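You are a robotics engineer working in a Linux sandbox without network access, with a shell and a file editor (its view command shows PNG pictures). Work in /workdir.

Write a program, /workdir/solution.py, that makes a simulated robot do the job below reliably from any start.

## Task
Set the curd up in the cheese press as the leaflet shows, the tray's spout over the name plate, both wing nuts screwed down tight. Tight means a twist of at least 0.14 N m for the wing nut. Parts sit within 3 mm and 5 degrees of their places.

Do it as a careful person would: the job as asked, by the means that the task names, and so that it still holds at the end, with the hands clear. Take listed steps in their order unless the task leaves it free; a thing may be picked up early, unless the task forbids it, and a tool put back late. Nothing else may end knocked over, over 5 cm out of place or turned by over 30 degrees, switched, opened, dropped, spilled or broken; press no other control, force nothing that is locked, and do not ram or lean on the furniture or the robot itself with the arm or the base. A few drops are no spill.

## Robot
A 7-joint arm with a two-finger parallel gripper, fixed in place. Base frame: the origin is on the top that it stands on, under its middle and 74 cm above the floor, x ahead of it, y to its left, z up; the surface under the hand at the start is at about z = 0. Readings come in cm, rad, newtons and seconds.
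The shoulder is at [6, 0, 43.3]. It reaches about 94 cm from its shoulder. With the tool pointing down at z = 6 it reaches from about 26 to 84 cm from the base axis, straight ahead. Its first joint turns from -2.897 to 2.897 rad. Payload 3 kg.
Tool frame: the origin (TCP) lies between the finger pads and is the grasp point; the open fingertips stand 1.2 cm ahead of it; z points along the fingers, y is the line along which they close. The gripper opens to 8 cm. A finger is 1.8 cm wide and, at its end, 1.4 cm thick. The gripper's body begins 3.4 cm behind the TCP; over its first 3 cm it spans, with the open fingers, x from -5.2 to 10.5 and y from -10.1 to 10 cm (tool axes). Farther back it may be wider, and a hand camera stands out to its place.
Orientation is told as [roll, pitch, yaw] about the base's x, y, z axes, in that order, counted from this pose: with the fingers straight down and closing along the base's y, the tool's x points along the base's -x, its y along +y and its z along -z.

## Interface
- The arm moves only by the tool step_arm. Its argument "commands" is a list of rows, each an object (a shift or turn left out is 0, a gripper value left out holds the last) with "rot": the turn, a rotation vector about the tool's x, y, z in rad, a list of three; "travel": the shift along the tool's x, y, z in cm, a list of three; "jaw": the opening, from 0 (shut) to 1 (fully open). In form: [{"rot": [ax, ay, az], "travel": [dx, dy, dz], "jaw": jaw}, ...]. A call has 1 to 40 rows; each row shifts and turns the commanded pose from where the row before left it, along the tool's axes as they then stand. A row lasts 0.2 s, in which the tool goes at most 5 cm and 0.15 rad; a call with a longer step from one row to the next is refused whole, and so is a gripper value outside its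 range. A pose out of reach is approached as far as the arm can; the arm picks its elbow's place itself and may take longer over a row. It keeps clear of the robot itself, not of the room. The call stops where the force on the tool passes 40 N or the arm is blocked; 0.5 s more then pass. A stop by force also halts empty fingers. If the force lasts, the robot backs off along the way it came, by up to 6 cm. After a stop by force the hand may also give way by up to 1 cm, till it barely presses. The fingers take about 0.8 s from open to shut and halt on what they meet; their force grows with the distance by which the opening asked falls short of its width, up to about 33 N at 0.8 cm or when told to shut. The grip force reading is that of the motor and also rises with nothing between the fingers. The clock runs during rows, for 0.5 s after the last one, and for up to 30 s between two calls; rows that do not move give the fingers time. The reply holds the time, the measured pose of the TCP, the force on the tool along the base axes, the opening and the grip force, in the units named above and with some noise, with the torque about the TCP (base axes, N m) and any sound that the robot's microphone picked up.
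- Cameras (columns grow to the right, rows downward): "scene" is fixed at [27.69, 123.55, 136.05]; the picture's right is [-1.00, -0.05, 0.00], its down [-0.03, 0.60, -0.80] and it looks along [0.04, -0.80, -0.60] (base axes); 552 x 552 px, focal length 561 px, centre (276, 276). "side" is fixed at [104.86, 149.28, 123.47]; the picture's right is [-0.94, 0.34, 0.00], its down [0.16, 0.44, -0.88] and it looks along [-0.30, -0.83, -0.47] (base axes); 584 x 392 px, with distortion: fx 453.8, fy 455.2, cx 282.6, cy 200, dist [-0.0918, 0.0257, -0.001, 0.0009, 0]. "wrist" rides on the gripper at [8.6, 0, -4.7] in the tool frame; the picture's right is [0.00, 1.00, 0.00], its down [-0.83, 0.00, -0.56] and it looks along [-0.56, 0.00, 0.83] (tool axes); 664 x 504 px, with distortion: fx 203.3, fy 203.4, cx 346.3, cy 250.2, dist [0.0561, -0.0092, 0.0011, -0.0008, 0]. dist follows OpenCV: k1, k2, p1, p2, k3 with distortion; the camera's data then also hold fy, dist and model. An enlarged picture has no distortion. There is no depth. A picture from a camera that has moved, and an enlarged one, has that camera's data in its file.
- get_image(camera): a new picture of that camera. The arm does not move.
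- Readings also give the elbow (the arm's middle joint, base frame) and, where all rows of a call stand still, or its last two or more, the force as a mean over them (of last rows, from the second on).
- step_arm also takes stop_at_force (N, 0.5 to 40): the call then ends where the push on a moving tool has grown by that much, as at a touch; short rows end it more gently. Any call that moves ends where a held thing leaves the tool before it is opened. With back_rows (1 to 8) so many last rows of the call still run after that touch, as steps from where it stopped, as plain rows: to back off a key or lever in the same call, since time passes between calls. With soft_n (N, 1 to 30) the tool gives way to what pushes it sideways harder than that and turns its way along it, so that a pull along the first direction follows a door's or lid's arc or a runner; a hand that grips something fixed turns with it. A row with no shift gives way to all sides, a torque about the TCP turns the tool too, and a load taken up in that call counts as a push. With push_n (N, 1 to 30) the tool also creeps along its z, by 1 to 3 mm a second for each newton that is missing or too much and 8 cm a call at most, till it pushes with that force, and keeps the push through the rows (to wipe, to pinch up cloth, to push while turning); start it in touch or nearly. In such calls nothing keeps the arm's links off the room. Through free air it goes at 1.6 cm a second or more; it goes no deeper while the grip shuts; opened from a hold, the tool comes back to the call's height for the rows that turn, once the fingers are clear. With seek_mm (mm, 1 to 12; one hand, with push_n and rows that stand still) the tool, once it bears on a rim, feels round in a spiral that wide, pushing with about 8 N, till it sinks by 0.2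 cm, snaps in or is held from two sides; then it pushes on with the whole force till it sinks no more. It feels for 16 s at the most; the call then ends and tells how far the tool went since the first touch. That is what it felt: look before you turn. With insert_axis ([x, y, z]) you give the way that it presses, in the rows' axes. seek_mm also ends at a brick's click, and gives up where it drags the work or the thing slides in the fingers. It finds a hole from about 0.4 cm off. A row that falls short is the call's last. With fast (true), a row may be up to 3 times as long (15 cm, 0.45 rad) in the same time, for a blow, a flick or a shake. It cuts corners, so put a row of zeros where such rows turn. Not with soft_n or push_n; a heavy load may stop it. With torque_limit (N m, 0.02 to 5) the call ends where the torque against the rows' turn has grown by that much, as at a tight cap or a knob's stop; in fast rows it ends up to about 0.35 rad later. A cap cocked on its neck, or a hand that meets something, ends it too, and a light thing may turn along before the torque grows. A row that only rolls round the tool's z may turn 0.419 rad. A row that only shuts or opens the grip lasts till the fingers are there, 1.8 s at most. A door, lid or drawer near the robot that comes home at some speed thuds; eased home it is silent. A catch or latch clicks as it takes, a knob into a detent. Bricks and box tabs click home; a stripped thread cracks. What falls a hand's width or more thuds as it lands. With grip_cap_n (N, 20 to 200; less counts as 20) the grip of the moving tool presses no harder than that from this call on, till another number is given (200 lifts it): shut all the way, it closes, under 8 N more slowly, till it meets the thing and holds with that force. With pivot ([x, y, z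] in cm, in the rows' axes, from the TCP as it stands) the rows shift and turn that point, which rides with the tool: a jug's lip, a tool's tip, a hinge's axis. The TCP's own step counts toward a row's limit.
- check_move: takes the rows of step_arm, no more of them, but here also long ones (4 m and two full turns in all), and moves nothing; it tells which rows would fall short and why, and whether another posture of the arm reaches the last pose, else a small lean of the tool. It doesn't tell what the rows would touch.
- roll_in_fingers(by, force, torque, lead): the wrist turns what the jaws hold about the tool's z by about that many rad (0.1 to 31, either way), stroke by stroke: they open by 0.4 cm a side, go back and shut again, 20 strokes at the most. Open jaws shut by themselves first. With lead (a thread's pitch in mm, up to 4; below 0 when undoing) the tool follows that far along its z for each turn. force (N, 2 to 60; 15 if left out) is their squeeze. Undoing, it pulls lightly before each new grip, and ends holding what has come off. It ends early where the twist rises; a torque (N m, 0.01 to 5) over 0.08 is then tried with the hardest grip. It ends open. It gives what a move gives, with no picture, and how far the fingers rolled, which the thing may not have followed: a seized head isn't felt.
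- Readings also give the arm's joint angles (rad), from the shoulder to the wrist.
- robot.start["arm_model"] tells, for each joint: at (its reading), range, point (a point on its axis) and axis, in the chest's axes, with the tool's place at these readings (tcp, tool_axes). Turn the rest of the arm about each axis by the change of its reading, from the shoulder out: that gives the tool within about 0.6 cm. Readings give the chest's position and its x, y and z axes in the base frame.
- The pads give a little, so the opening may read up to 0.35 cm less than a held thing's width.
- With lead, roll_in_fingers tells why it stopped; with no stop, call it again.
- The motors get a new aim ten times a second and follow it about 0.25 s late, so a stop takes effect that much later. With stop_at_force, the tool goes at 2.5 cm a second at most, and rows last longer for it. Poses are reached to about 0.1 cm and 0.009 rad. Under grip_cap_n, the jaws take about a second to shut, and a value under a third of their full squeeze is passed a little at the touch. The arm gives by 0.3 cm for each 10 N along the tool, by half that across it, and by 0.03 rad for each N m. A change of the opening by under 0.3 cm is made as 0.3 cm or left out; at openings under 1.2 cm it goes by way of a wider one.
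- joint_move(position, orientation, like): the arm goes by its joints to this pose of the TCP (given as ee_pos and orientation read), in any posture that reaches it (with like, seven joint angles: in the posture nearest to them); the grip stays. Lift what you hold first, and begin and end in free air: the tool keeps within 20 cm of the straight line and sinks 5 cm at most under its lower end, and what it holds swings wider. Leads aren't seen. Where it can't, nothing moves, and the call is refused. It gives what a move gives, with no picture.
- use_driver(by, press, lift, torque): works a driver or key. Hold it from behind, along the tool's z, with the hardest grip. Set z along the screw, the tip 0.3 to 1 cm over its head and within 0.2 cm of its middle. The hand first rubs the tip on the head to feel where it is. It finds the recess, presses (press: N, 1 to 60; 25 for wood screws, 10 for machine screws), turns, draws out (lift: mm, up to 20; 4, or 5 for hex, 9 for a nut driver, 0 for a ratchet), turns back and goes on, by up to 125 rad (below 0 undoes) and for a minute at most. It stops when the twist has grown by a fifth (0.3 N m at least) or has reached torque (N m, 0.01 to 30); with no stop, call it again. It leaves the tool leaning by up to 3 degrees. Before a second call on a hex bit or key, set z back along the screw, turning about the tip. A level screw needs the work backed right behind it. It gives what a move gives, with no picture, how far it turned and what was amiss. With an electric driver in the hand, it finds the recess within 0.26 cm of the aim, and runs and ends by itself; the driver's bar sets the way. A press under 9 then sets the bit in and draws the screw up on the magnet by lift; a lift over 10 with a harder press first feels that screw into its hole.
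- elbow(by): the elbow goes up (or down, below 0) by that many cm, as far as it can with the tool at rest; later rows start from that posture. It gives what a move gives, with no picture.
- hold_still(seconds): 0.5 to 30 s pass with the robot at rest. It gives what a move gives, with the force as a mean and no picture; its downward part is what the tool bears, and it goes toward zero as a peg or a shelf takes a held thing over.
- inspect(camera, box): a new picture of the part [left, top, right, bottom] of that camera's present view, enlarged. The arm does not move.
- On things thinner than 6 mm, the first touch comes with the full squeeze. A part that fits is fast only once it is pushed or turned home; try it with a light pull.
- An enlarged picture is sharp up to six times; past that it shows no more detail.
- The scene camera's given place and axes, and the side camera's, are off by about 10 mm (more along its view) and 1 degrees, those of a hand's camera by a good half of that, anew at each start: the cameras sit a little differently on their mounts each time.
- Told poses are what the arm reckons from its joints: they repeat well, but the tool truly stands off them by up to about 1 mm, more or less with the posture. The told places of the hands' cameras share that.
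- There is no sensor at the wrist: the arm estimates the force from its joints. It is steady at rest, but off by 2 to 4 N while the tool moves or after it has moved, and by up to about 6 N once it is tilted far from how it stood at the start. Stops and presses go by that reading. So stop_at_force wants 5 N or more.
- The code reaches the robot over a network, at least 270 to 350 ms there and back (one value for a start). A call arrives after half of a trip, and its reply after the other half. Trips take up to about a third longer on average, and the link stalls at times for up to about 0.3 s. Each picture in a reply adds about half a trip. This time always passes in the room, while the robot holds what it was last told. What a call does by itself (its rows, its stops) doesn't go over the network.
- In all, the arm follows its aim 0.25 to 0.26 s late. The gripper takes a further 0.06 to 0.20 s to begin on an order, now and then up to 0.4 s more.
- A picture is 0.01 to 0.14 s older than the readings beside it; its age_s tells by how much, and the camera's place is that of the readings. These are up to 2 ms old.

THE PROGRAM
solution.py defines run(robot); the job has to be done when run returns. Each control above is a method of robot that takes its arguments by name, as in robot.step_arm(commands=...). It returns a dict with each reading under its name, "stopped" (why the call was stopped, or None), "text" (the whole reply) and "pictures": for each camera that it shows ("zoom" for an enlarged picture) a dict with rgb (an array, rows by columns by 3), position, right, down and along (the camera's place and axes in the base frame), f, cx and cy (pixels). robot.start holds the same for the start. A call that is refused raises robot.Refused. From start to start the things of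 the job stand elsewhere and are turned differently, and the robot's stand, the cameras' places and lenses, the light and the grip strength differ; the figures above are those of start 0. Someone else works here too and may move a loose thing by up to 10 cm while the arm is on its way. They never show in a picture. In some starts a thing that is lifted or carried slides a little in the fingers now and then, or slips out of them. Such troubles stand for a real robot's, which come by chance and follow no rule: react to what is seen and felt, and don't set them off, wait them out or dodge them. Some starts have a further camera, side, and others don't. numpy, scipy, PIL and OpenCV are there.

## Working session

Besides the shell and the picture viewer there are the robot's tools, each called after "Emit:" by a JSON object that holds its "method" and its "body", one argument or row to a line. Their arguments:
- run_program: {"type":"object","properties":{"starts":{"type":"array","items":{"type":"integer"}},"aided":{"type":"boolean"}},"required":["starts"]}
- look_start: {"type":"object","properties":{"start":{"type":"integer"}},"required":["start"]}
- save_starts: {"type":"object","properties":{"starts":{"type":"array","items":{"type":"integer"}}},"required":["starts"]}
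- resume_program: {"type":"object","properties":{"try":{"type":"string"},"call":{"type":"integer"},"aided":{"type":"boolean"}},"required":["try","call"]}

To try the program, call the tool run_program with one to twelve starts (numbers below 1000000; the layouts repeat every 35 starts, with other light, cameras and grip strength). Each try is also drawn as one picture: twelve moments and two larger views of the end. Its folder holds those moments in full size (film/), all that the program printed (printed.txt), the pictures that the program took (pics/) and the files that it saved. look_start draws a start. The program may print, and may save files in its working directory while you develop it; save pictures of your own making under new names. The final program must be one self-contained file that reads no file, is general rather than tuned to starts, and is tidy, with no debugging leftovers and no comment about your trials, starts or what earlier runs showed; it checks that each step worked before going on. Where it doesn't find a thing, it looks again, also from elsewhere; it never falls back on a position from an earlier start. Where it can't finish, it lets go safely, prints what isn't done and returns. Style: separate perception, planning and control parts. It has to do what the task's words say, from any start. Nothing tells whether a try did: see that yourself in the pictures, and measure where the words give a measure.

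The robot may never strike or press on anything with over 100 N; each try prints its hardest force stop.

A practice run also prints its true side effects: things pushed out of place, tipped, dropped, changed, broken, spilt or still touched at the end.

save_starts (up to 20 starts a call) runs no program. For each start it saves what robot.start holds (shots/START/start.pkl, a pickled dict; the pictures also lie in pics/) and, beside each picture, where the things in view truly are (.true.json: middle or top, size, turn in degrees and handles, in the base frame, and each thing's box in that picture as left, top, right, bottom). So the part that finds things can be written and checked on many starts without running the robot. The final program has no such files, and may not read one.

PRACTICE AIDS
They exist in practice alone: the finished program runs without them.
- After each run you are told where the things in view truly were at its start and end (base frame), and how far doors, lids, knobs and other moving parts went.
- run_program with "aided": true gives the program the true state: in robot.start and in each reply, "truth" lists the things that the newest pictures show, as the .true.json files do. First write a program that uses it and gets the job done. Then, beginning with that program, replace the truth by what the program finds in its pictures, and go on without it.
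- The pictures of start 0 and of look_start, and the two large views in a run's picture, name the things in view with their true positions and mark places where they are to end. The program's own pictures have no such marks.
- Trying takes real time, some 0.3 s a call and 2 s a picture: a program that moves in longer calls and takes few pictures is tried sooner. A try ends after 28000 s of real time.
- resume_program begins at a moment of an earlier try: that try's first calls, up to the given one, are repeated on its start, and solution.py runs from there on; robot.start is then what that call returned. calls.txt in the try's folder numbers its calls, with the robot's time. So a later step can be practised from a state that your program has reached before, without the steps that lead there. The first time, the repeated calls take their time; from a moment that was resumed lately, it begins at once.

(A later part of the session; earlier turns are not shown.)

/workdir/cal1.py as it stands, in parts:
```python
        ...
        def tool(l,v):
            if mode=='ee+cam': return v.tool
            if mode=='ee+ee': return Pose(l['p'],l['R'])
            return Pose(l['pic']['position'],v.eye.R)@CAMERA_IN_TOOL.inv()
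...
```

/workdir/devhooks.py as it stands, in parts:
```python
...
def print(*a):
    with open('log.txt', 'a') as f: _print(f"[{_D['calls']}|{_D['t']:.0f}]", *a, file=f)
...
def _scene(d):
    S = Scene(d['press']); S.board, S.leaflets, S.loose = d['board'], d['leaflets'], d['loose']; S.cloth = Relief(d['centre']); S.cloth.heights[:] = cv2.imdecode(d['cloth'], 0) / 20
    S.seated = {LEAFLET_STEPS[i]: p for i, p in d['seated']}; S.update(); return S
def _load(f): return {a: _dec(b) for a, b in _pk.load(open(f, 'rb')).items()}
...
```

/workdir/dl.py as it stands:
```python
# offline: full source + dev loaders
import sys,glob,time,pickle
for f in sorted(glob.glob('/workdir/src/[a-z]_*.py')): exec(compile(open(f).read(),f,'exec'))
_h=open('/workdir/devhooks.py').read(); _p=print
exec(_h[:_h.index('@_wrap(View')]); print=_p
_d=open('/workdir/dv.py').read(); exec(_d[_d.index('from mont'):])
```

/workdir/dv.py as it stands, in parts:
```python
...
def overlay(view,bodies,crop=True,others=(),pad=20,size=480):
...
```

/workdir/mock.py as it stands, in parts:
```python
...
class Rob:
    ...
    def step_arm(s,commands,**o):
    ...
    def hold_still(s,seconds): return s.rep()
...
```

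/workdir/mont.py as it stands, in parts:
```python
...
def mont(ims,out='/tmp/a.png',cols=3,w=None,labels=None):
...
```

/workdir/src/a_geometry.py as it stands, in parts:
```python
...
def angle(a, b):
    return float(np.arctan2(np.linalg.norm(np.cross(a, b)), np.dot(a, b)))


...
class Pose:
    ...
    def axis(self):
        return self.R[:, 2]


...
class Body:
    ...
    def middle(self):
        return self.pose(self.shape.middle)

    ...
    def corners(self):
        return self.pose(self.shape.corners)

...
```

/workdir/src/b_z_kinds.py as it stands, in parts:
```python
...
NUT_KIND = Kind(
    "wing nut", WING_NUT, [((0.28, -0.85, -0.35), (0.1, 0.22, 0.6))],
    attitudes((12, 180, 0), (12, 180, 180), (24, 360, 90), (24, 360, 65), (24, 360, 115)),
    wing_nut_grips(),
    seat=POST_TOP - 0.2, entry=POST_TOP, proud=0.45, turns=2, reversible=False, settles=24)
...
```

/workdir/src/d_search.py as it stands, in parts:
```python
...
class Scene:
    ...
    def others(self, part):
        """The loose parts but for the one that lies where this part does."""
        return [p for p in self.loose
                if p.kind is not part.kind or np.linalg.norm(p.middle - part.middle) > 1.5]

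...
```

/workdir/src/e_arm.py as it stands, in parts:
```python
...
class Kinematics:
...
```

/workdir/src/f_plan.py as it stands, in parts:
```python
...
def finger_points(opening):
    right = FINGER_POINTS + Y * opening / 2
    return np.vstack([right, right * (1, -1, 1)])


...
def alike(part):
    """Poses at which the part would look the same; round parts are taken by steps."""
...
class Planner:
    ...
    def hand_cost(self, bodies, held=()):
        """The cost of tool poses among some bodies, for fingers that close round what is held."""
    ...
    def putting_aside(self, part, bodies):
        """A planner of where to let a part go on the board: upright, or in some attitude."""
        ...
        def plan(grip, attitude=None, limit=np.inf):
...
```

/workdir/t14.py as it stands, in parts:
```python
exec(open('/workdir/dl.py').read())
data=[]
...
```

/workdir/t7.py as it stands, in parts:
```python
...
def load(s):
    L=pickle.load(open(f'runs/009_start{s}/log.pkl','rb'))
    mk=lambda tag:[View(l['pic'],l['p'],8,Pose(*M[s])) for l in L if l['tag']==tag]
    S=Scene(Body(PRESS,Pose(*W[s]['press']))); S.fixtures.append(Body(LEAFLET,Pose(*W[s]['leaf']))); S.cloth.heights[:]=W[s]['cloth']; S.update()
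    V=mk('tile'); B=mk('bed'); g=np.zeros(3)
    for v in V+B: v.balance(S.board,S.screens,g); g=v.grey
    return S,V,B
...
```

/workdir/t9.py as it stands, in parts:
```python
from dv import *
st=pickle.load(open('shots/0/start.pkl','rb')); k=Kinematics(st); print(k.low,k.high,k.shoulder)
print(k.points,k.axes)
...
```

```bash
cd /workdir; for s in 2 5 7; do echo == $s; grep "curd" runs/012_start$s/log.txt | grep -v "SURVEY\|exam" | cut -c1-110 | head -9; done; echo == 0; grep -v "SURVEY\|seat shift\|^\S* *hand 0.[5-9]" runs/012_start0/log.txt | cut -c1-150 | awk '/STEP curd/{f=1} f' | head -95
```

```text
== 2
[49|107] STEP curd 0 cpu 25
[61|137]    curd ask 5.7 5.74 0.1
[63|140]    curd ask 5.55 5.59 0.8
[65|143]    curd ask 5.4 5.4 1.7
[67|146]    curd FINAL ask 5.15 5.22 2.7
[69|149] curd: the fingers did not close on the curd as they should
[98|215]    curd ask 5.7 5.74 0.3
[100|218]    curd ask 5.55 5.55 0.6
[102|221]    curd ask 5.4 5.4 2.3
== 5
[52|108] STEP curd 0 cpu 19
[63|132]    curd ask 5.7 5.54 1.0
[65|136]    curd ask 5.55 5.46 1.9
[67|139]    curd ask 5.4 5.25 3.1
[69|142]    curd ask 5.15 5.04 4.3
[71|145]    curd FINAL ask 0 4.03 21.3
[73|149] curd: the fingers did not close on the curd as they should
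[96|209] curd: the curd is not where it was noted
[119|272] curd: the curd is not where it was noted
== 7
[52|114] STEP curd 0 cpu 23
[63|139]    curd ask 5.7 5.7 0.7
[65|142]    curd ask 5.55 5.59 0.9
[67|146]    curd ask 5.4 5.4 1.0
[69|149]    curd FINAL ask 5.15 5.17 0.1
[71|152] curd: the fingers did not close on the curd as they should
[100|220]    curd ask 5.7 5.7 0.2
[102|223]    curd ask 5.55 5.59 0.4
[104|226]    curd ask 5.4 5.28 2.1
== 0
[52|103] STEP curd 0 cpu 20
[56|117]  exam curd at [-31.06   6.11   3.58] axis [-0.  0.  1.] [0.67, 0.74]
[56|117]   plan seat=True 0.1+0.3 tilt 0>0 lean 0 grip [0.  0.  3.3] w 5.8 cpu 0
[64|131]    curd ask 5.7 5.71 0.7
[66|134]      STOP row 2: the held thing left the tool [76.05, 19.5, 4.5] [0.8, 0.6, 0.7]
[66|134]    curd ask 5.55 5.57 0.9
[68|137]    curd FINAL ask 5.4 5.42 1.6
[69|138]      STOP row 1: the held thing left the tool [76.08, 19.48, 5.2] [-1.1, 0.5, -1.9]
[69|138] curd: the curd was not lifted
[93|194] press [49.68  1.75 -0.04] -134.95 0.65
[97|203]  exam curd at [-24.1    1.98   3.52] axis [-0.  0.  1.] [0.81, 0.84]
[97|203]   plan seat=True 0.1+0.3 tilt 0>0 lean 0 grip [0.  0.  3.3] w 5.8 cpu 0
[104|220]    curd ask 5.7 5.74 1.0
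[106|222]    curd ask 5.55 5.57 1.6
[108|225]    curd FINAL ask 5.4 5.42 2.0
[120|245]      STOP row 1: the held thing left the tool [49.63, 1.78, 10.09] [-1.2, -0.3, -0.6]
[120|245]   lower False [0.   0.01 0.91] drop 0.0 F [-1.2 -0.3 -0.6]
[122|246]   hand 0.22 d [-0.01  0.02  0.42] rot [  1.1 -27.    0.3] w 5.38
[122|246] curd: the part is not seen in the fingers
[139|285] press [49.68  1.72 -0.03] -135.02 0.7
[143|294]  exam curd at [ 0.06 -0.34  6.41] axis [-0.  0.  1.] [0.79, 0.8]
[143|294]   plan seat=True 0.3+0.1 tilt 0>0 lean 0 grip [0.  0.  3.9] w 5.8 cpu 0
[151|307]    curd ask 5.7 5.69 0.5
[153|310]      STOP row 2: the held thing left the tool [49.42, 1.96, 7.87] [-0.5, 0.3, -0.1]
[153|310]    curd ask 5.55 5.3 3.0
[155|313]    curd FINAL ask 5.4 5.45 2.2
[167|332]      STOP row 1: the held thing left the tool [49.6, 1.78, 10.01] [0.0, -0.9, -0.7]
[167|332]   lower False [ 0.03 -0.    0.93] drop 0.0 F [ 0.  -0.9 -0.7]
[169|333]   hand 0.26 d [0.22 0.   1.33] rot [-0.2  2.3  0. ] w 5.4
[169|333] curd: the part is not seen in the fingers
[186|381] press [49.69  1.77 -0.07] -134.94 0.58
[190|393]  exam curd at [ 0.16 -0.11  6.54] axis [ 0. -0.  1.] [0.7, 0.75]
[190|393]   plan seat=True 0.3+0.1 tilt 0>0 lean 0 grip [0.  0.  3.9] w 5.8 cpu 0
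[198|411]    curd ask 5.7 5.71 0.1
[200|414]      STOP row 2: the held thing left the tool [49.62, 1.77, 7.92] [-1.4, -0.3, 0.4]
[200|414]    curd ask 5.55 5.54 1.0
[202|417]      STOP row 2: the held thing left the tool [49.63, 1.76, 7.92] [-1.8, -0.5, 0.8]
[202|417]    curd FINAL ask 5.4 5.33 2.3
[204|420] curd: the fingers did not close on the curd as they should
[221|465] press [49.7   1.77 -0.09] -134.9 0.59
[225|473]  exam curd at [ 0.13 -0.08  6.55] axis [ 0. -0.  1.] [0.66, 0.6]
[225|473]   plan seat=True 0.3+0.1 tilt 0>0 lean 0 grip [0.  0.  3.9] w 5.8 cpu 0
[233|487]    curd ask 5.7 5.74 0.6
[235|490]      STOP row 2: the held thing left the tool [49.66, 1.74, 8.04] [-2.1, 0.6, 1.3]
[235|490]    curd ask 5.55 5.57 1.9
[237|493]    curd FINAL ask 5.4 5.42 1.6
[247|509]   lower True [ 0.   -0.01  0.03] drop 0.0 F [ 0.2 -0.1  3. ]
[253|518]   seat check curd: 0.32 off [-0.15 -0.07  0.23] tilt 1.8
[253|518] STEP mould 0 cpu 78
[257|527]  exam mould at [-14.15 -12.99   4.6 ] axis [ 0. -0.  1.] [0.64, 0.67]
[257|527]   plan seat=True 0.1+0.2 tilt 0>0 lean 0 grip [0.  0.  5.3] w 7.4 cpu 0
[267|546]   hand 0.47 d [0.03 0.   0.  ] rot [0.  0.5 0. ] w 7.37
[269|553]   hand 0.45 d [ 0.02  0.01 -0.03] rot [ 0.2 -0.1 -0. ] w 7.37
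[277|566]      STOP row 5: F [49.77, 1.76, 9.46] [-0.4, -0.5, 0.7]
[277|566]   lower True [0.07 0.03 0.18] drop 0.0 F [-0.4 -0.5  0.7]
[283|576]   seat check mould: 0.74 off [-0.03 -0.03  0.02] tilt 0.3
[283|576] STEP follower 0 cpu 83
[287|587]  exam follower at [-31.89 -19.23   2.46] axis [-0.   -0.33  0.94] [0.9, 0.9]
[287|587]   plan seat=True 0.1+1.1 tilt 9>10 lean 0 grip [-0.07  0.    2.49] w 1.6 cpu 2
[303|621]   lower True [-0.02  0.08 -0.03] drop 0.0 F [-0.8  0.3  1.5]
[309|631]   seat check follower: 0.81 off [-0.06  0.03  0.07] tilt 0.6
[309|631] STEP block 0 cpu 87
[313|639]  exam block at [ 3.35 17.4   1.5 ] axis [ 0. -0.  1.] [0.72, 0.76]
[313|639]   plan seat=True 1.9+0.2 tilt 0>0 lean 0 grip [0.  0.  2.5] w 3.8 cpu 1
[329|670]   lower True [-0.    0.06 -0.06] drop 0.0 F [-0.7 -0.9  2.1]
[335|679]   seat check block: 0.79 off [-0.19  0.07 -0.01] tilt 0.5
[335|679] STEP crossbar 0 cpu 91
[339|688]  exam crossbar at [  1.   -16.53   1.96] axis [ 0. -0.  1.] [0.52, 0.41]
[339|688]   plan seat=True 0.7+0.2 tilt 0>0 lean 0 grip [0.  0.  1.7] w 2.4 cpu 0
[360|724]   lower True [-0.03 -0.1  -0.06] drop 0.0 F [-0.3 -0.3 -0.9]
[366|734]   seat check crossbar: 0.61 off [-0.02  0.03 -0.04] tilt 0.5
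[366|734] STEP spring -1 cpu 97
[370|743]  exam spring at [20.92 12.6   2.66] axis [ 0. -0.  1.] [0.78, 0.68]
[370|743]   plan seat=True 0.1+0.2 tilt 0>0 lean 0 grip [0.  0.  2.2] w 1.6 cpu 0
[388|776]      STOP row 8: F [55.77, 7.82, 20.12] [1.5, 1.1, 1.5]
[390|779]      STOP row 8: F [55.77, 7.79, 17.61] [-0.8, 0.2, -0.3]
[391|781]      STOP row 2: F [55.77, 7.79, 17.61] [-0.1, 0.7, 0.1]
[391|781]   lower False [-0.02  0.05  1.36] drop 0.0 F [-0.1  0.7  0.1]
[400|794]      STOP row 7: F [55.77, 7.7, 17.6] [-0.2, 1.0, 2.1]
[401|795]      STOP row 2: F [55.77, 7.7, 17.6] [-0.6, 0.9, 0.9]
[401|795]   lower False [0.04 0.03 1.35] drop 0.0 F [-0.6  0.9  0.9]
[411|808]      STOP row 7: F [55.62, 7.7, 20.43] [-0.2, -0.4, 0.4]
[412|809]      STOP row 3: F [55.62, 7.7, 20.43] [-0.2, -0.6, 0.4]
[412|809]   lower False [-0.05  0.05  4.22] drop 0.0 F [-0.2 -0.6  0.4]
[418|819]   lower True [-0.08 -0.01 -0.08] drop 0.0 F [-2.9 -3.   1.2]
[424|830]   seat check spring: 0.79 off [-0.04  0.02  0.19] tilt 2.7
[424|830] STEP spring 1 cpu 101
[428|839]  exam spring at [14.74  5.65  2.57] axis [-0.    0.01  1.  ] [0.86, 0.75]
[428|839]   plan seat=True 0.3+0.2 tilt 1>0 lean 0 grip [0.  0.  2.2] w 1.6 cpu 1
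[448|872]   lower True [ 0.08 -0.04 -0.02] drop 0.0 F [-0.3  0.2  1.4]
[454|883]   seat check spring: 0.89 off [-0.14  0.08 -0.1 ] tilt 3.0
[454|883] STEP washer -1 cpu 105
[458|893]  exam washer at [23.9   0.94  2.3 ] axis [ 0. -0.  1.] [0.56, 0.9]
[458|893]   plan seat=True 0.7+0.5 tilt 0>0 lean 0 grip [0.  0.  0.7] w 2.4 cpu 0
[477|927]   lower True [-0.03 -0.04 -0.02] drop 0.0 F [-0.1  0.7  1.5]
```

```bash
cd /workdir && cat runs/012_start*/log.txt | grep "curd .*ask" | awk '{a=$(NF-2); n[a]++; s[a]=s[a]" "$(NF-1)"/"$NF} END{for(k in s) print k, s[k]}' | sort | cut -c1-420;  grep -v "seat shift" runs/012_start0/log.txt | cut -c1-130 | awk '/STEP washer 1/{f=1} f' | head -60
```

```text
0  4.03/21.3
5.15  5.22/2.7 5.22/3.2 5.25/3.1 5.25/2.4 5.25/3.2 4.59/12.0 5.11/2.7 5.04/4.3 5.17/0.1 4.52/11.8 4.9/3.3 5.05/2.7 4.52/11.7 5.21/3.0
5.4  5.42/1.6 5.42/2.0 5.45/2.2 5.33/2.3 5.42/1.6 5.4/1.7 5.4/2.3 5.44/1.9 5.44/2.0 5.44/2.3 5.22/3.1 5.4/1.0 5.25/3.1 5.4/1.0 5.28/2.1 5.4/0.7 5.43/0.1 5.28/1.2 5.21/3.6
5.55  5.57/0.9 5.57/1.6 5.3/3.0 5.54/1.0 5.57/1.9 5.59/0.8 5.55/0.6 5.59/0.6 5.59/1.2 5.59/1.8 5.44/1.8 5.55/0.7 5.46/1.9 5.59/0.9 5.59/0.4 5.59/0.4 5.59/0.5 5.55/0.5 5.47/1.5
5.7  5.71/0.7 5.74/1.0 5.69/0.5 5.71/0.1 5.74/0.6 5.74/0.1 5.74/0.3 5.74/0.1 5.51/1.2 5.55/1.5 5.7/1.1 5.74/0.2 5.54/1.0 5.7/0.7 5.7/0.2 5.66/0.2 5.7/0.0 5.74/0.5 5.66/0.5
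[484|945] STEP washer 1 cpu 108
[488|955]  exam washer at [16.97  0.95  2.3 ] axis [ 0. -0.  1.] [0.87, 0.55]
[488|955]   plan seat=True 0.6+0.2 tilt 0>0 lean 0 grip [0.  0.  0.7] w 2.4 cpu 0
[499|974]   hand 0.87 d [-0.09  0.01  0.  ] rot [-0.1  0.1  0. ] w 2.28
[501|978]   hand 0.88 d [-0.01  0.    0.01] rot [ 0.1  0.1 -0. ] w 2.28
[509|989]   lower True [ 0.04  0.01 -0.05] drop 0.0 F [-0.7  0.5  1.5]
[515|999]   seat check washer: 0.85 off [-0.03  0.11  0.02] tilt 0.5
[515|999] STEP wing nut -1 cpu 111
[519|1008]  exam wing nut at [32.55 -5.97  2.05] axis [ 0.34  0.94 -0.01] [0.9, 0.83]
[519|1008]   plan seat=False 2.1+0.3 tilt 45>45 lean 90 grip [-0.71  0.6   1.14] w 3.5 cpu 2
[528|1025]   hand 0.92 d [-0.15 -0.   -0.03] rot [ 0.2 -0.1 -0.3] w 3.34
[530|1034]   hand 0.90 d [ 0.01  0.   -0.01] rot [-0.1  0.1  0. ] w 3.34
[538|1050]  exam wing nut at [-22.49 -11.12   2.1 ] axis [-0.42  0.91  0.01] [0.9, 0.65]
[538|1050]   plan seat=False 1.6+0.1 tilt 0>0 lean 90 grip [-0.73  1.03  1.33] w 3.5 cpu 1
[547|1069]   hand 0.83 d [0.04 0.01 0.08] rot [-0.6  0.6 -0.8] w 3.29
[549|1073]   hand 0.82 d [-0.01  0.01  0.02] rot [ 0.1 -0.6 -0.3] w 3.29
[557|1089]  exam wing nut at [-22.98 -12.39   2.11] axis [-0.98 -0.19 -0.01] [0.92, 0.75]
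[557|1089]   plan seat=False 1.6+0.1 tilt 0>0 lean 90 grip [-0.73  1.04  1.31] w 3.5 cpu 1
[567|1109]   hand 0.81 d [-0.05  0.   -0.02] rot [ 0.3 -0.  -0.8] w 3.29
[569|1113]   hand 0.82 d [ 0.01  0.   -0.01] rot [ 0.1 -0.  -0.1] w 3.29
[577|1129]  exam wing nut at [-22.53 -13.12   2.13] axis [-0.55 -0.83 -0.  ] [0.91, 0.65]
[577|1129]   plan seat=False 1.7+0.1 tilt 0>0 lean 90 grip [-0.74  1.02  1.31] w 3.5 cpu 1
[587|1149]   hand 0.84 d [0.02 0.   0.03] rot [ 1.7 -0.7 -0.6] w 3.26
[589|1155]   hand 0.83 d [-0.02  0.    0.02] rot [-0.1  0.6  0. ] w 3.26
[597|1170]  exam wing nut at [-22.19 -10.95   2.08] axis [-0.2   0.98  0.  ] [0.89, 0.87]
[597|1170]   plan seat=False 1.7+0.1 tilt 0>0 lean 90 grip [-0.75  1.02  1.31] w 3.5 cpu 1
[606|1189]   hand 0.84 d [0.01 0.01 0.05] rot [-0.1  0.5 -0.4] w 3.29
[608|1194]   hand 0.81 d [-0.01  0.01  0.  ] rot [-0.1 -0.3 -0.2] w 3.29
[616|1209]  exam wing nut at [-22.96 -12.66   2.1 ] axis [-0.9  -0.44  0.  ] [0.88, 0.83]
[616|1209]   plan seat=False 1.7+0.1 tilt 0>0 lean 90 grip [-0.74  1.02  1.32] w 3.5 cpu 1
[626|1229]   hand 0.81 d [0.02 0.01 0.08] rot [-0.4 -0.  -0.6] w 3.26
[628|1233]   hand 0.83 d [-0.01 -0.    0.01] rot [-0.3 -0.1 -0.3] w 3.26
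[636|1250]  exam wing nut at [-22.78 -11.38   2.12] axis [-0.67  0.74 -0.  ] [0.91, 0.38]
[636|1250]   plan seat=False 1.7+0.1 tilt 0>0 lean 90 grip [-0.75  1.02  1.31] w 3.5 cpu 1
[646|1268]   hand 0.90 d [ 0.05 -0.    0.06] rot [ 0.2  0.5 -0.2] w 3.29
[648|1274]   hand 0.90 d [-0.01  0.01  0.01] rot [ 0.  -0.1 -0.1] w 3.29
[656|1289]  exam wing nut at [-20.97 -12.2    2.11] axis [ 1.   -0.06 -0.01] [0.83, 0.65]
[656|1289] wing nut: it was not brought into a good grip
[669|1313] SURVEY ['win[26. -9.]', 'win[-21. -12.]']
[673|1324] press [49.69  1.76 -0.09] -135.05 0.69
[677|1335]  exam wing nut at [25.93 -8.44  2.28] axis [ 0. -0.  1.] [0.81, 0.82]
[677|1335]   plan seat=True 2.1+0.2 tilt 10>10 lean 0 grip [-0.15  0.    1.54] w 1.6 cpu 0
[687|1357]   hand 0.82 d [-0.1  -0.    0.09] rot [-0.1 -0.2 -0.4] w 1.61
[690|1371]   hand 0.74 d [ 0.02  0.01 -0.03] rot [-0.1 -0.3 -0. ] w 1.61
[696|1379]      STOP row 6: F [55.98, 7.62, 19.78] [-0.4, -0.5, -0.2]
[696|1379]   lower True [ 0.05 -0.02  0.2 ] drop 0.0 F [-0.4 -0.5 -0.2]
[698|1384]      STOP row 4: F [55.7, 7.55, 19.75] [-0.1, -0.9, 0.0]
[698|1384]   thread True -0.03 [-0.1 -0.9  0. ] [0.38 0.06 0.  ]
[704|1393]   seat check wing nut: 0.83 off [-0.03  0.02  0.16] tilt 0.8
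[704|1393] STEP wing nut 1 cpu 157
[708|1402]  exam wing nut at [-20.95 -12.16   2.09] axis [ 1.   -0.06 -0.01] [0.81, 0.83]
[708|1402]   plan seat=False 1.7+0.1 tilt 0>0 lean 90 grip [-0.73  1.03  1.31] w 3.5 cpu 1
[717|1417]   hand 0.90 d [0.   0.   0.07] rot [ 0.5  0.1 -1.2] w 3.29
[719|1423]   hand 0.89 d [-0.01 -0.01  0.01] rot [-0.2  0.  -0.3] w 3.29
[727|1442]  exam wing nut at [-22.71 -12.75   2.09] axis [-0.74 -0.68 -0.  ] [0.87, 0.9]
[727|1442]   plan seat=False 1.7+0.1 tilt 0>0 lean 90 grip [-0.75  1.03  1.31] w 3.5 cpu 1
[736|1459]   hand 0.83 d [-0.02  0.   -0.02] rot [-0.1  0.1 -0.2] w 3.29
[738|1463]   hand 0.83 d [ 0. -0.  0.] rot [-0.1  0.4  0.1] w 3.29
[746|1480]  exam wing nut at [-21.37 -12.97   2.12] axis [ 0.46 -0.89 -0.  ] [0.91, 0.75]
[746|1480]   plan seat=False 1.7+0.1 tilt 0>0 lean 90 grip [-0.75  1.02  1.31] w 3.5 cpu 1
```

```bash
cd /workdir && grep -l "1[12]\.[0-9]$" runs/012_start*/log.txt; cat > t15.py <<'E'
exec(open('/workdir/dl.py').read())
K=Kinematics(pickle.load(open('shots/0/start.pkl','rb'))); ims=[]
for n in (519,538,557,577):
    d=_load(f'runs/012_start0/exam_{n}.pkl'); p=d['part']; S=_scene(d); P=Planner(K,S)
    print(n,'roll',round(np.degrees(np.arcsin(p.pose.R[2,0])),1),'low',p.corners[:,2].min().round(2),'mid',p.middle[2].round(2))
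    ims+= [overlay(v,[p],size=300) for v in d['views']]
    if n!=557: continue
    cost=P.hand_cost(S.others(p),[p]); plan=P.putting_aside(p,S.others(p))
    for g in NUT_KIND.grips:
        if g.final or abs(abs(g.tool.R[0,1])-1)>.001: continue
        T=[a@g.tool for a in alike(p)]; T=[t for t in T if t.R[2,2]<-.55]
        tl=np.degrees(angle(g.tool.axis,-Z))
        if T and 25<tl<75 and round(tl)%10==0 and g.tool.axis[1]>0: print(round(tl),g.tool.p,[round(float(c),1) for c in cost(g.opening,g.width)(T)],'tip',round(T[0](finger_points(g.width))[:,2].min()-1.2,2),'put',round(plan(g).cost,1))
mont(ims,cols=4)
E
OMP_NUM_THREADS=1 python3 t15.py
```

```text
runs/012_start2/log.txt
runs/012_start7/log.txt
519 roll -17.1 low 1.21 mid 2.03
538 roll -17.5 low 1.16 mid 1.99
557 roll -16.7 low 1.17 mid 1.99
70 [-0.   -0.23  1.64] [inf] tip -1.29 put inf
70 [-0.   -0.42  1.7 ] [inf] tip -1.11 put inf
70 [-0.   -0.61  1.77] [inf] tip -0.93 put inf
60 [-0.   -0.22  1.68] [inf] tip -1.32 put 1.8
60 [-0.   -0.39  1.78] [inf] tip -1.15 put 1.8
60 [-0.   -0.56  1.88] [inf] tip -0.99 put 1.6
50 [-0.   -0.19  1.71] [inf] tip -1.31 put 1.0
50 [-0.   -0.34  1.84] [inf] tip -1.17 put 0.9
50 [-0.   -0.5   1.97] [inf] tip -1.02 put 1.0
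40 [-0.   -0.16  1.74] [inf] tip -1.3 put 0.3
40 [-0.   -0.29  1.89] [inf] tip -1.18 put 0.2
40 [-0.   -0.42  2.05] [inf] tip -1.06 put 0.2
577 roll -17.4 low 1.2 mid 2.02
```

View /tmp/a.png

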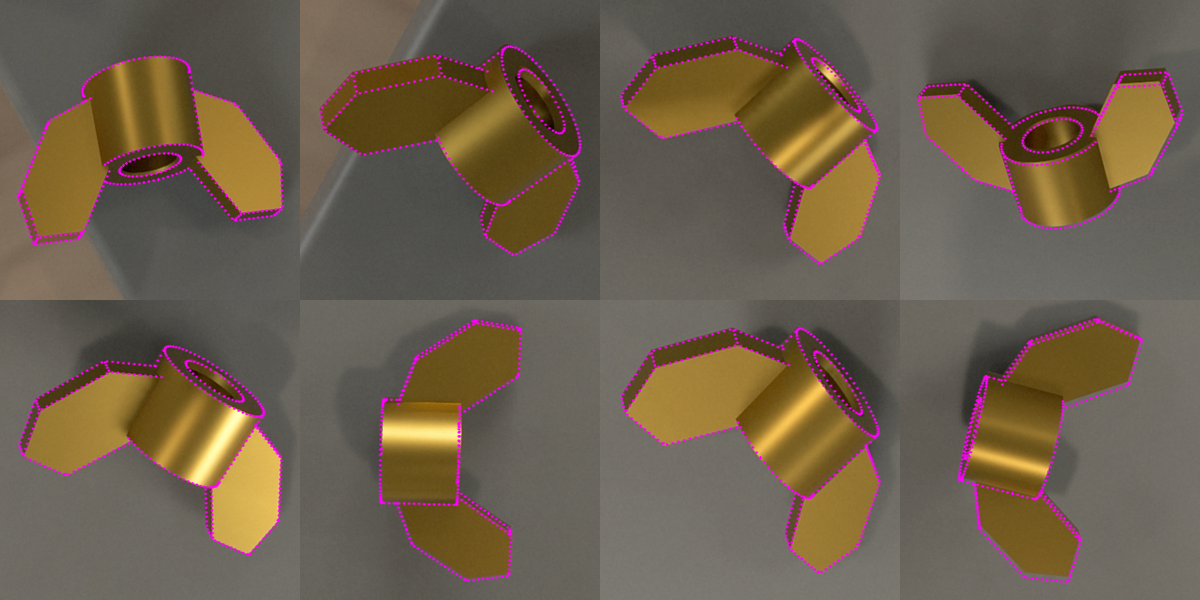

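```bash
cd /workdir && cat > solution.py <<'E'
def run(robot):
    out=[]
    def go(*ws,n=1):
        r=robot.step_arm(commands=[{"jaw":w/8} for w in ws]+[{}]*n)
        if r['stopped']: r=robot.step_arm(commands=[{"jaw":ws[-1]/8}]+[{}]*n)
        return r
    f=lambda r:f"{r['width']}/{r['gripper_force']}"
    for seq in [(5.35,),(5.3,),(5.25,),(5.2,),(5.1,),(5.0,),(5.9,5.25),(5.9,5.55,5.2),(5.8,5.45,5.1)]:
        o=[]
        for k in range(5):
            go(7.1); a=go(*seq,n=0); b=robot.hold_still(seconds=1.5); o.append(f(a)+'>'+f(b))
        print(seq,*o)
    go(7.1)
E
sed -n '57,62p' runs/012_start2/calls.txt
```

```text
57 129.8 s inspect
58 131.3 s step_arm
59 134.1 s step_arm
60 135.9 s step_arm
61 137.4 s step_arm
62 138.8 s step_arm
```

Emit:
{"method": "resume_program", "body": {
  "try": "012_start2",
  "call": 60
}}

```text
start 2: the program ran to its end; ended at 395 s after 149 calls; force stops 0; side effects: none; picture: runs/013_start2/film.png
truly, at the start (base frame, cm): whey tray middle [68.8, 11.1, 2.3], turned -135.0 degrees; drained curd middle [71.2, 25.4, 3.6], turned -125.0 degrees; cheese mould middle [57.8, 18.0, 4.5], turned -24.0 degrees; follower disc middle [50.7, 33.7, 1.6], turned -121.0 degrees; pressure block middle [46.2, -26.6, 1.8], turned 58.0 degrees; press crossbar middle [36.6, 12.7, 1.9], turned 25.0 degrees; press spring middle [48.5, -12.7, 2.6], turned 145.0 degrees; thick washer middle [38.5, -11.0, 2.3], turned -135.0 degrees; press spring middle [58.5, -2.2, 2.6], turned 144.0 degrees; thick washer middle [33.6, -15.9, 2.3], turned -135.0 degrees; wing nut middle [27.8, -11.8, 2.1], turned 32.0 degrees; wing nut middle [21.1, -16.8, 2.1], turned -127.0 degrees; cheese press bed middle [49.9, 1.8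, 9.7], turned -135.0 degrees; grey dairy board middle [48.4, 3.2, 1.3], turned -135.0 degrees
truly, at the end (base frame, cm): whey tray middle [49.0, 2.6, 4.8], turned -135.0 degrees; drained curd middle [71.1, 25.5, 3.6], turned -126.0 degrees; cheese mould middle [57.8, 18.0, 4.5], turned -24.0 degrees; follower disc middle [50.7, 33.7, 1.6], turned -121.0 degrees; pressure block middle [46.2, -26.6, 1.8], turned 58.0 degrees; press crossbar middle [36.6, 12.7, 1.9], turned 25.0 degrees; wing nut middle [28.1, -11.7, 2.0], turned 32.0 degrees; wing nut middle [21.2, -16.6, 2.0], turned -127.0 degrees; small gift board middle [76.0, 42.1, -16.9], turned -135.0 degrees; gingerbread roof middle [50.2, 33.2, -12.2], turned -135.0 degrees; bramble jelly jar middle [64.3, 46.7, -12.9], turned -135.0 degrees; cheese press leaflet middle [87.4, -2.5, 13.3], turned -135.0 degrees; cheese press bed middle [49.9, 1.8, 9.7], turned -135.0 degrees; grey dairy board middle [48.4, 3.2, 1.3], turned -135.0 degrees; medlar jelly jar middle [72.5, 54.8, -12.9], turned -135.0 degrees; small gherkin jar middle [73.1, 23.3, -34.2], turned -135.0 degrees
(5.35,) 5.4/2.2>5.4/2.2 5.4/1.5>5.4/1.9 5.33/3.0>5.29/2.3 5.33/3.1>5.29/2.1 5.29/3.4>5.29/2.5
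(5.3,) 5.37/2.4>5.37/1.5 5.33/1.4>5.33/1.9 5.33/1.9>5.37/2.3 5.29/9.6>5.33/1.8 5.33/1.4>5.33/1.5
(5.25,) 5.29/1.8>5.29/1.9 4.88/18.6>5.29/1.5 5.25/3.7>5.18/2.6 5.25/1.8>5.25/1.3 5.33/1.9>5.29/2.4
(5.2,) 5.29/3.6>5.25/2.1 5.18/7.6>5.22/1.9 5.25/1.7>5.25/2.1 5.14/25.8>5.25/1.3 5.25/2.5>5.22/1.8
(5.1,) 5.18/2.0>5.18/2.4 5.14/3.0>5.14/2.6 5.14/3.2>5.14/2.3 5.18/2.1>5.14/2.1 5.14/0.1>5.14/1.8
(5.0,) 4.55/14.7>5.03/1.9 5.03/2.0>5.03/1.9 5.03/1.9>5.03/2.1 5.07/2.0>5.07/2.2 5.03/2.2>5.03/2.1
(5.9, 5.25) 5.29/1.1>5.29/1.1 5.14/3.5>5.07/1.7 5.14/2.4>5.14/2.2 5.25/1.4>5.25/1.0 5.29/1.3>5.29/1.1
(5.9, 5.55, 5.2) 5.22/2.4>5.22/1.0 5.25/1.1>5.25/1.3 5.22/1.1>5.22/1.0 5.25/0.8>5.22/1.5 5.14/3.8>5.07/2.2
(5.8, 5.45, 5.1) 5.14/1.7>5.11/1.7 5.11/1.7>5.11/1.4 5.11/1.6>5.11/1.7 5.11/2.2>5.11/2.5 5.11/2.2>5.11/1.9
```

```bash
cd /workdir; ls; wc -l src/*; cat build.py ed.py
```

```text
__pycache__
ba.py
build.py
cal1.pkl
cal1.py
cal2.py
cal3.pkl
cal3.py
col.pkl
dev.py
devhooks.py
dl.py
dv.py
e1.py
e2.py
e3.py
ed.py
gt.py
kin_test.py
meas1.py
meas2.py
meas3.py
meas4.py
meas5.py
mock.py
mont.py
mounts.pkl
pics
runs
shots
show.py
solution.py
src
start0
summ.py
t1.py
t10.py
t11.py
t12.py
t13.py
t14.py
t15.py
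t2.py
t3.py
t4.py
t5.py
t6.py
t7.py
t8.py
t9.py
tri_f.py
truth.py
worlds.pkl
x_curd.py
xl.py
xl2.py
xl3.py
   340 src/a_geometry.py
   157 src/b_shapes.py
   164 src/b_z_kinds.py
   206 src/c_view.py
   385 src/d_search.py
   140 src/e_arm.py
   324 src/f_plan.py
   278 src/g_control.py
   227 src/h_job.py
    99 src/h_screw.py
    64 src/i_run.py
  2384 total
import sys,glob
s=''.join(open(f).read() for f in sorted(glob.glob('/workdir/src/[a-z]_*.py')))
a=sys.argv[1:]
if a[:1]!=['final']:
    s+=open('/workdir/devhooks.py').read()+f"RESUME = {('/workdir/'+a[0]) if a and a[0]!='-' else None!r}\n"
    if len(a)>1: s+=open(a[1]).read()
compile(s,'solution.py','exec'); open('/workdir/solution.py','w').write(s); print(s.count('\n'),'lines')
def sub(p,a,b,cnt=1):
    p='/workdir/src/'+p if '/' not in p else p
    s=open(p).read(); assert a in s,(p,a); open(p,'w').write(s.replace(a,b) if cnt==0 else s.replace(a,b,cnt))
def cut(p,a,b,new):
    p='/workdir/src/'+p if '/' not in p else p
    s=open(p).read(); i=s.index(a); j=s.index(b,i+1) if b else len(s); open(p,'w').write(s[:i]+new+s[j:])
```

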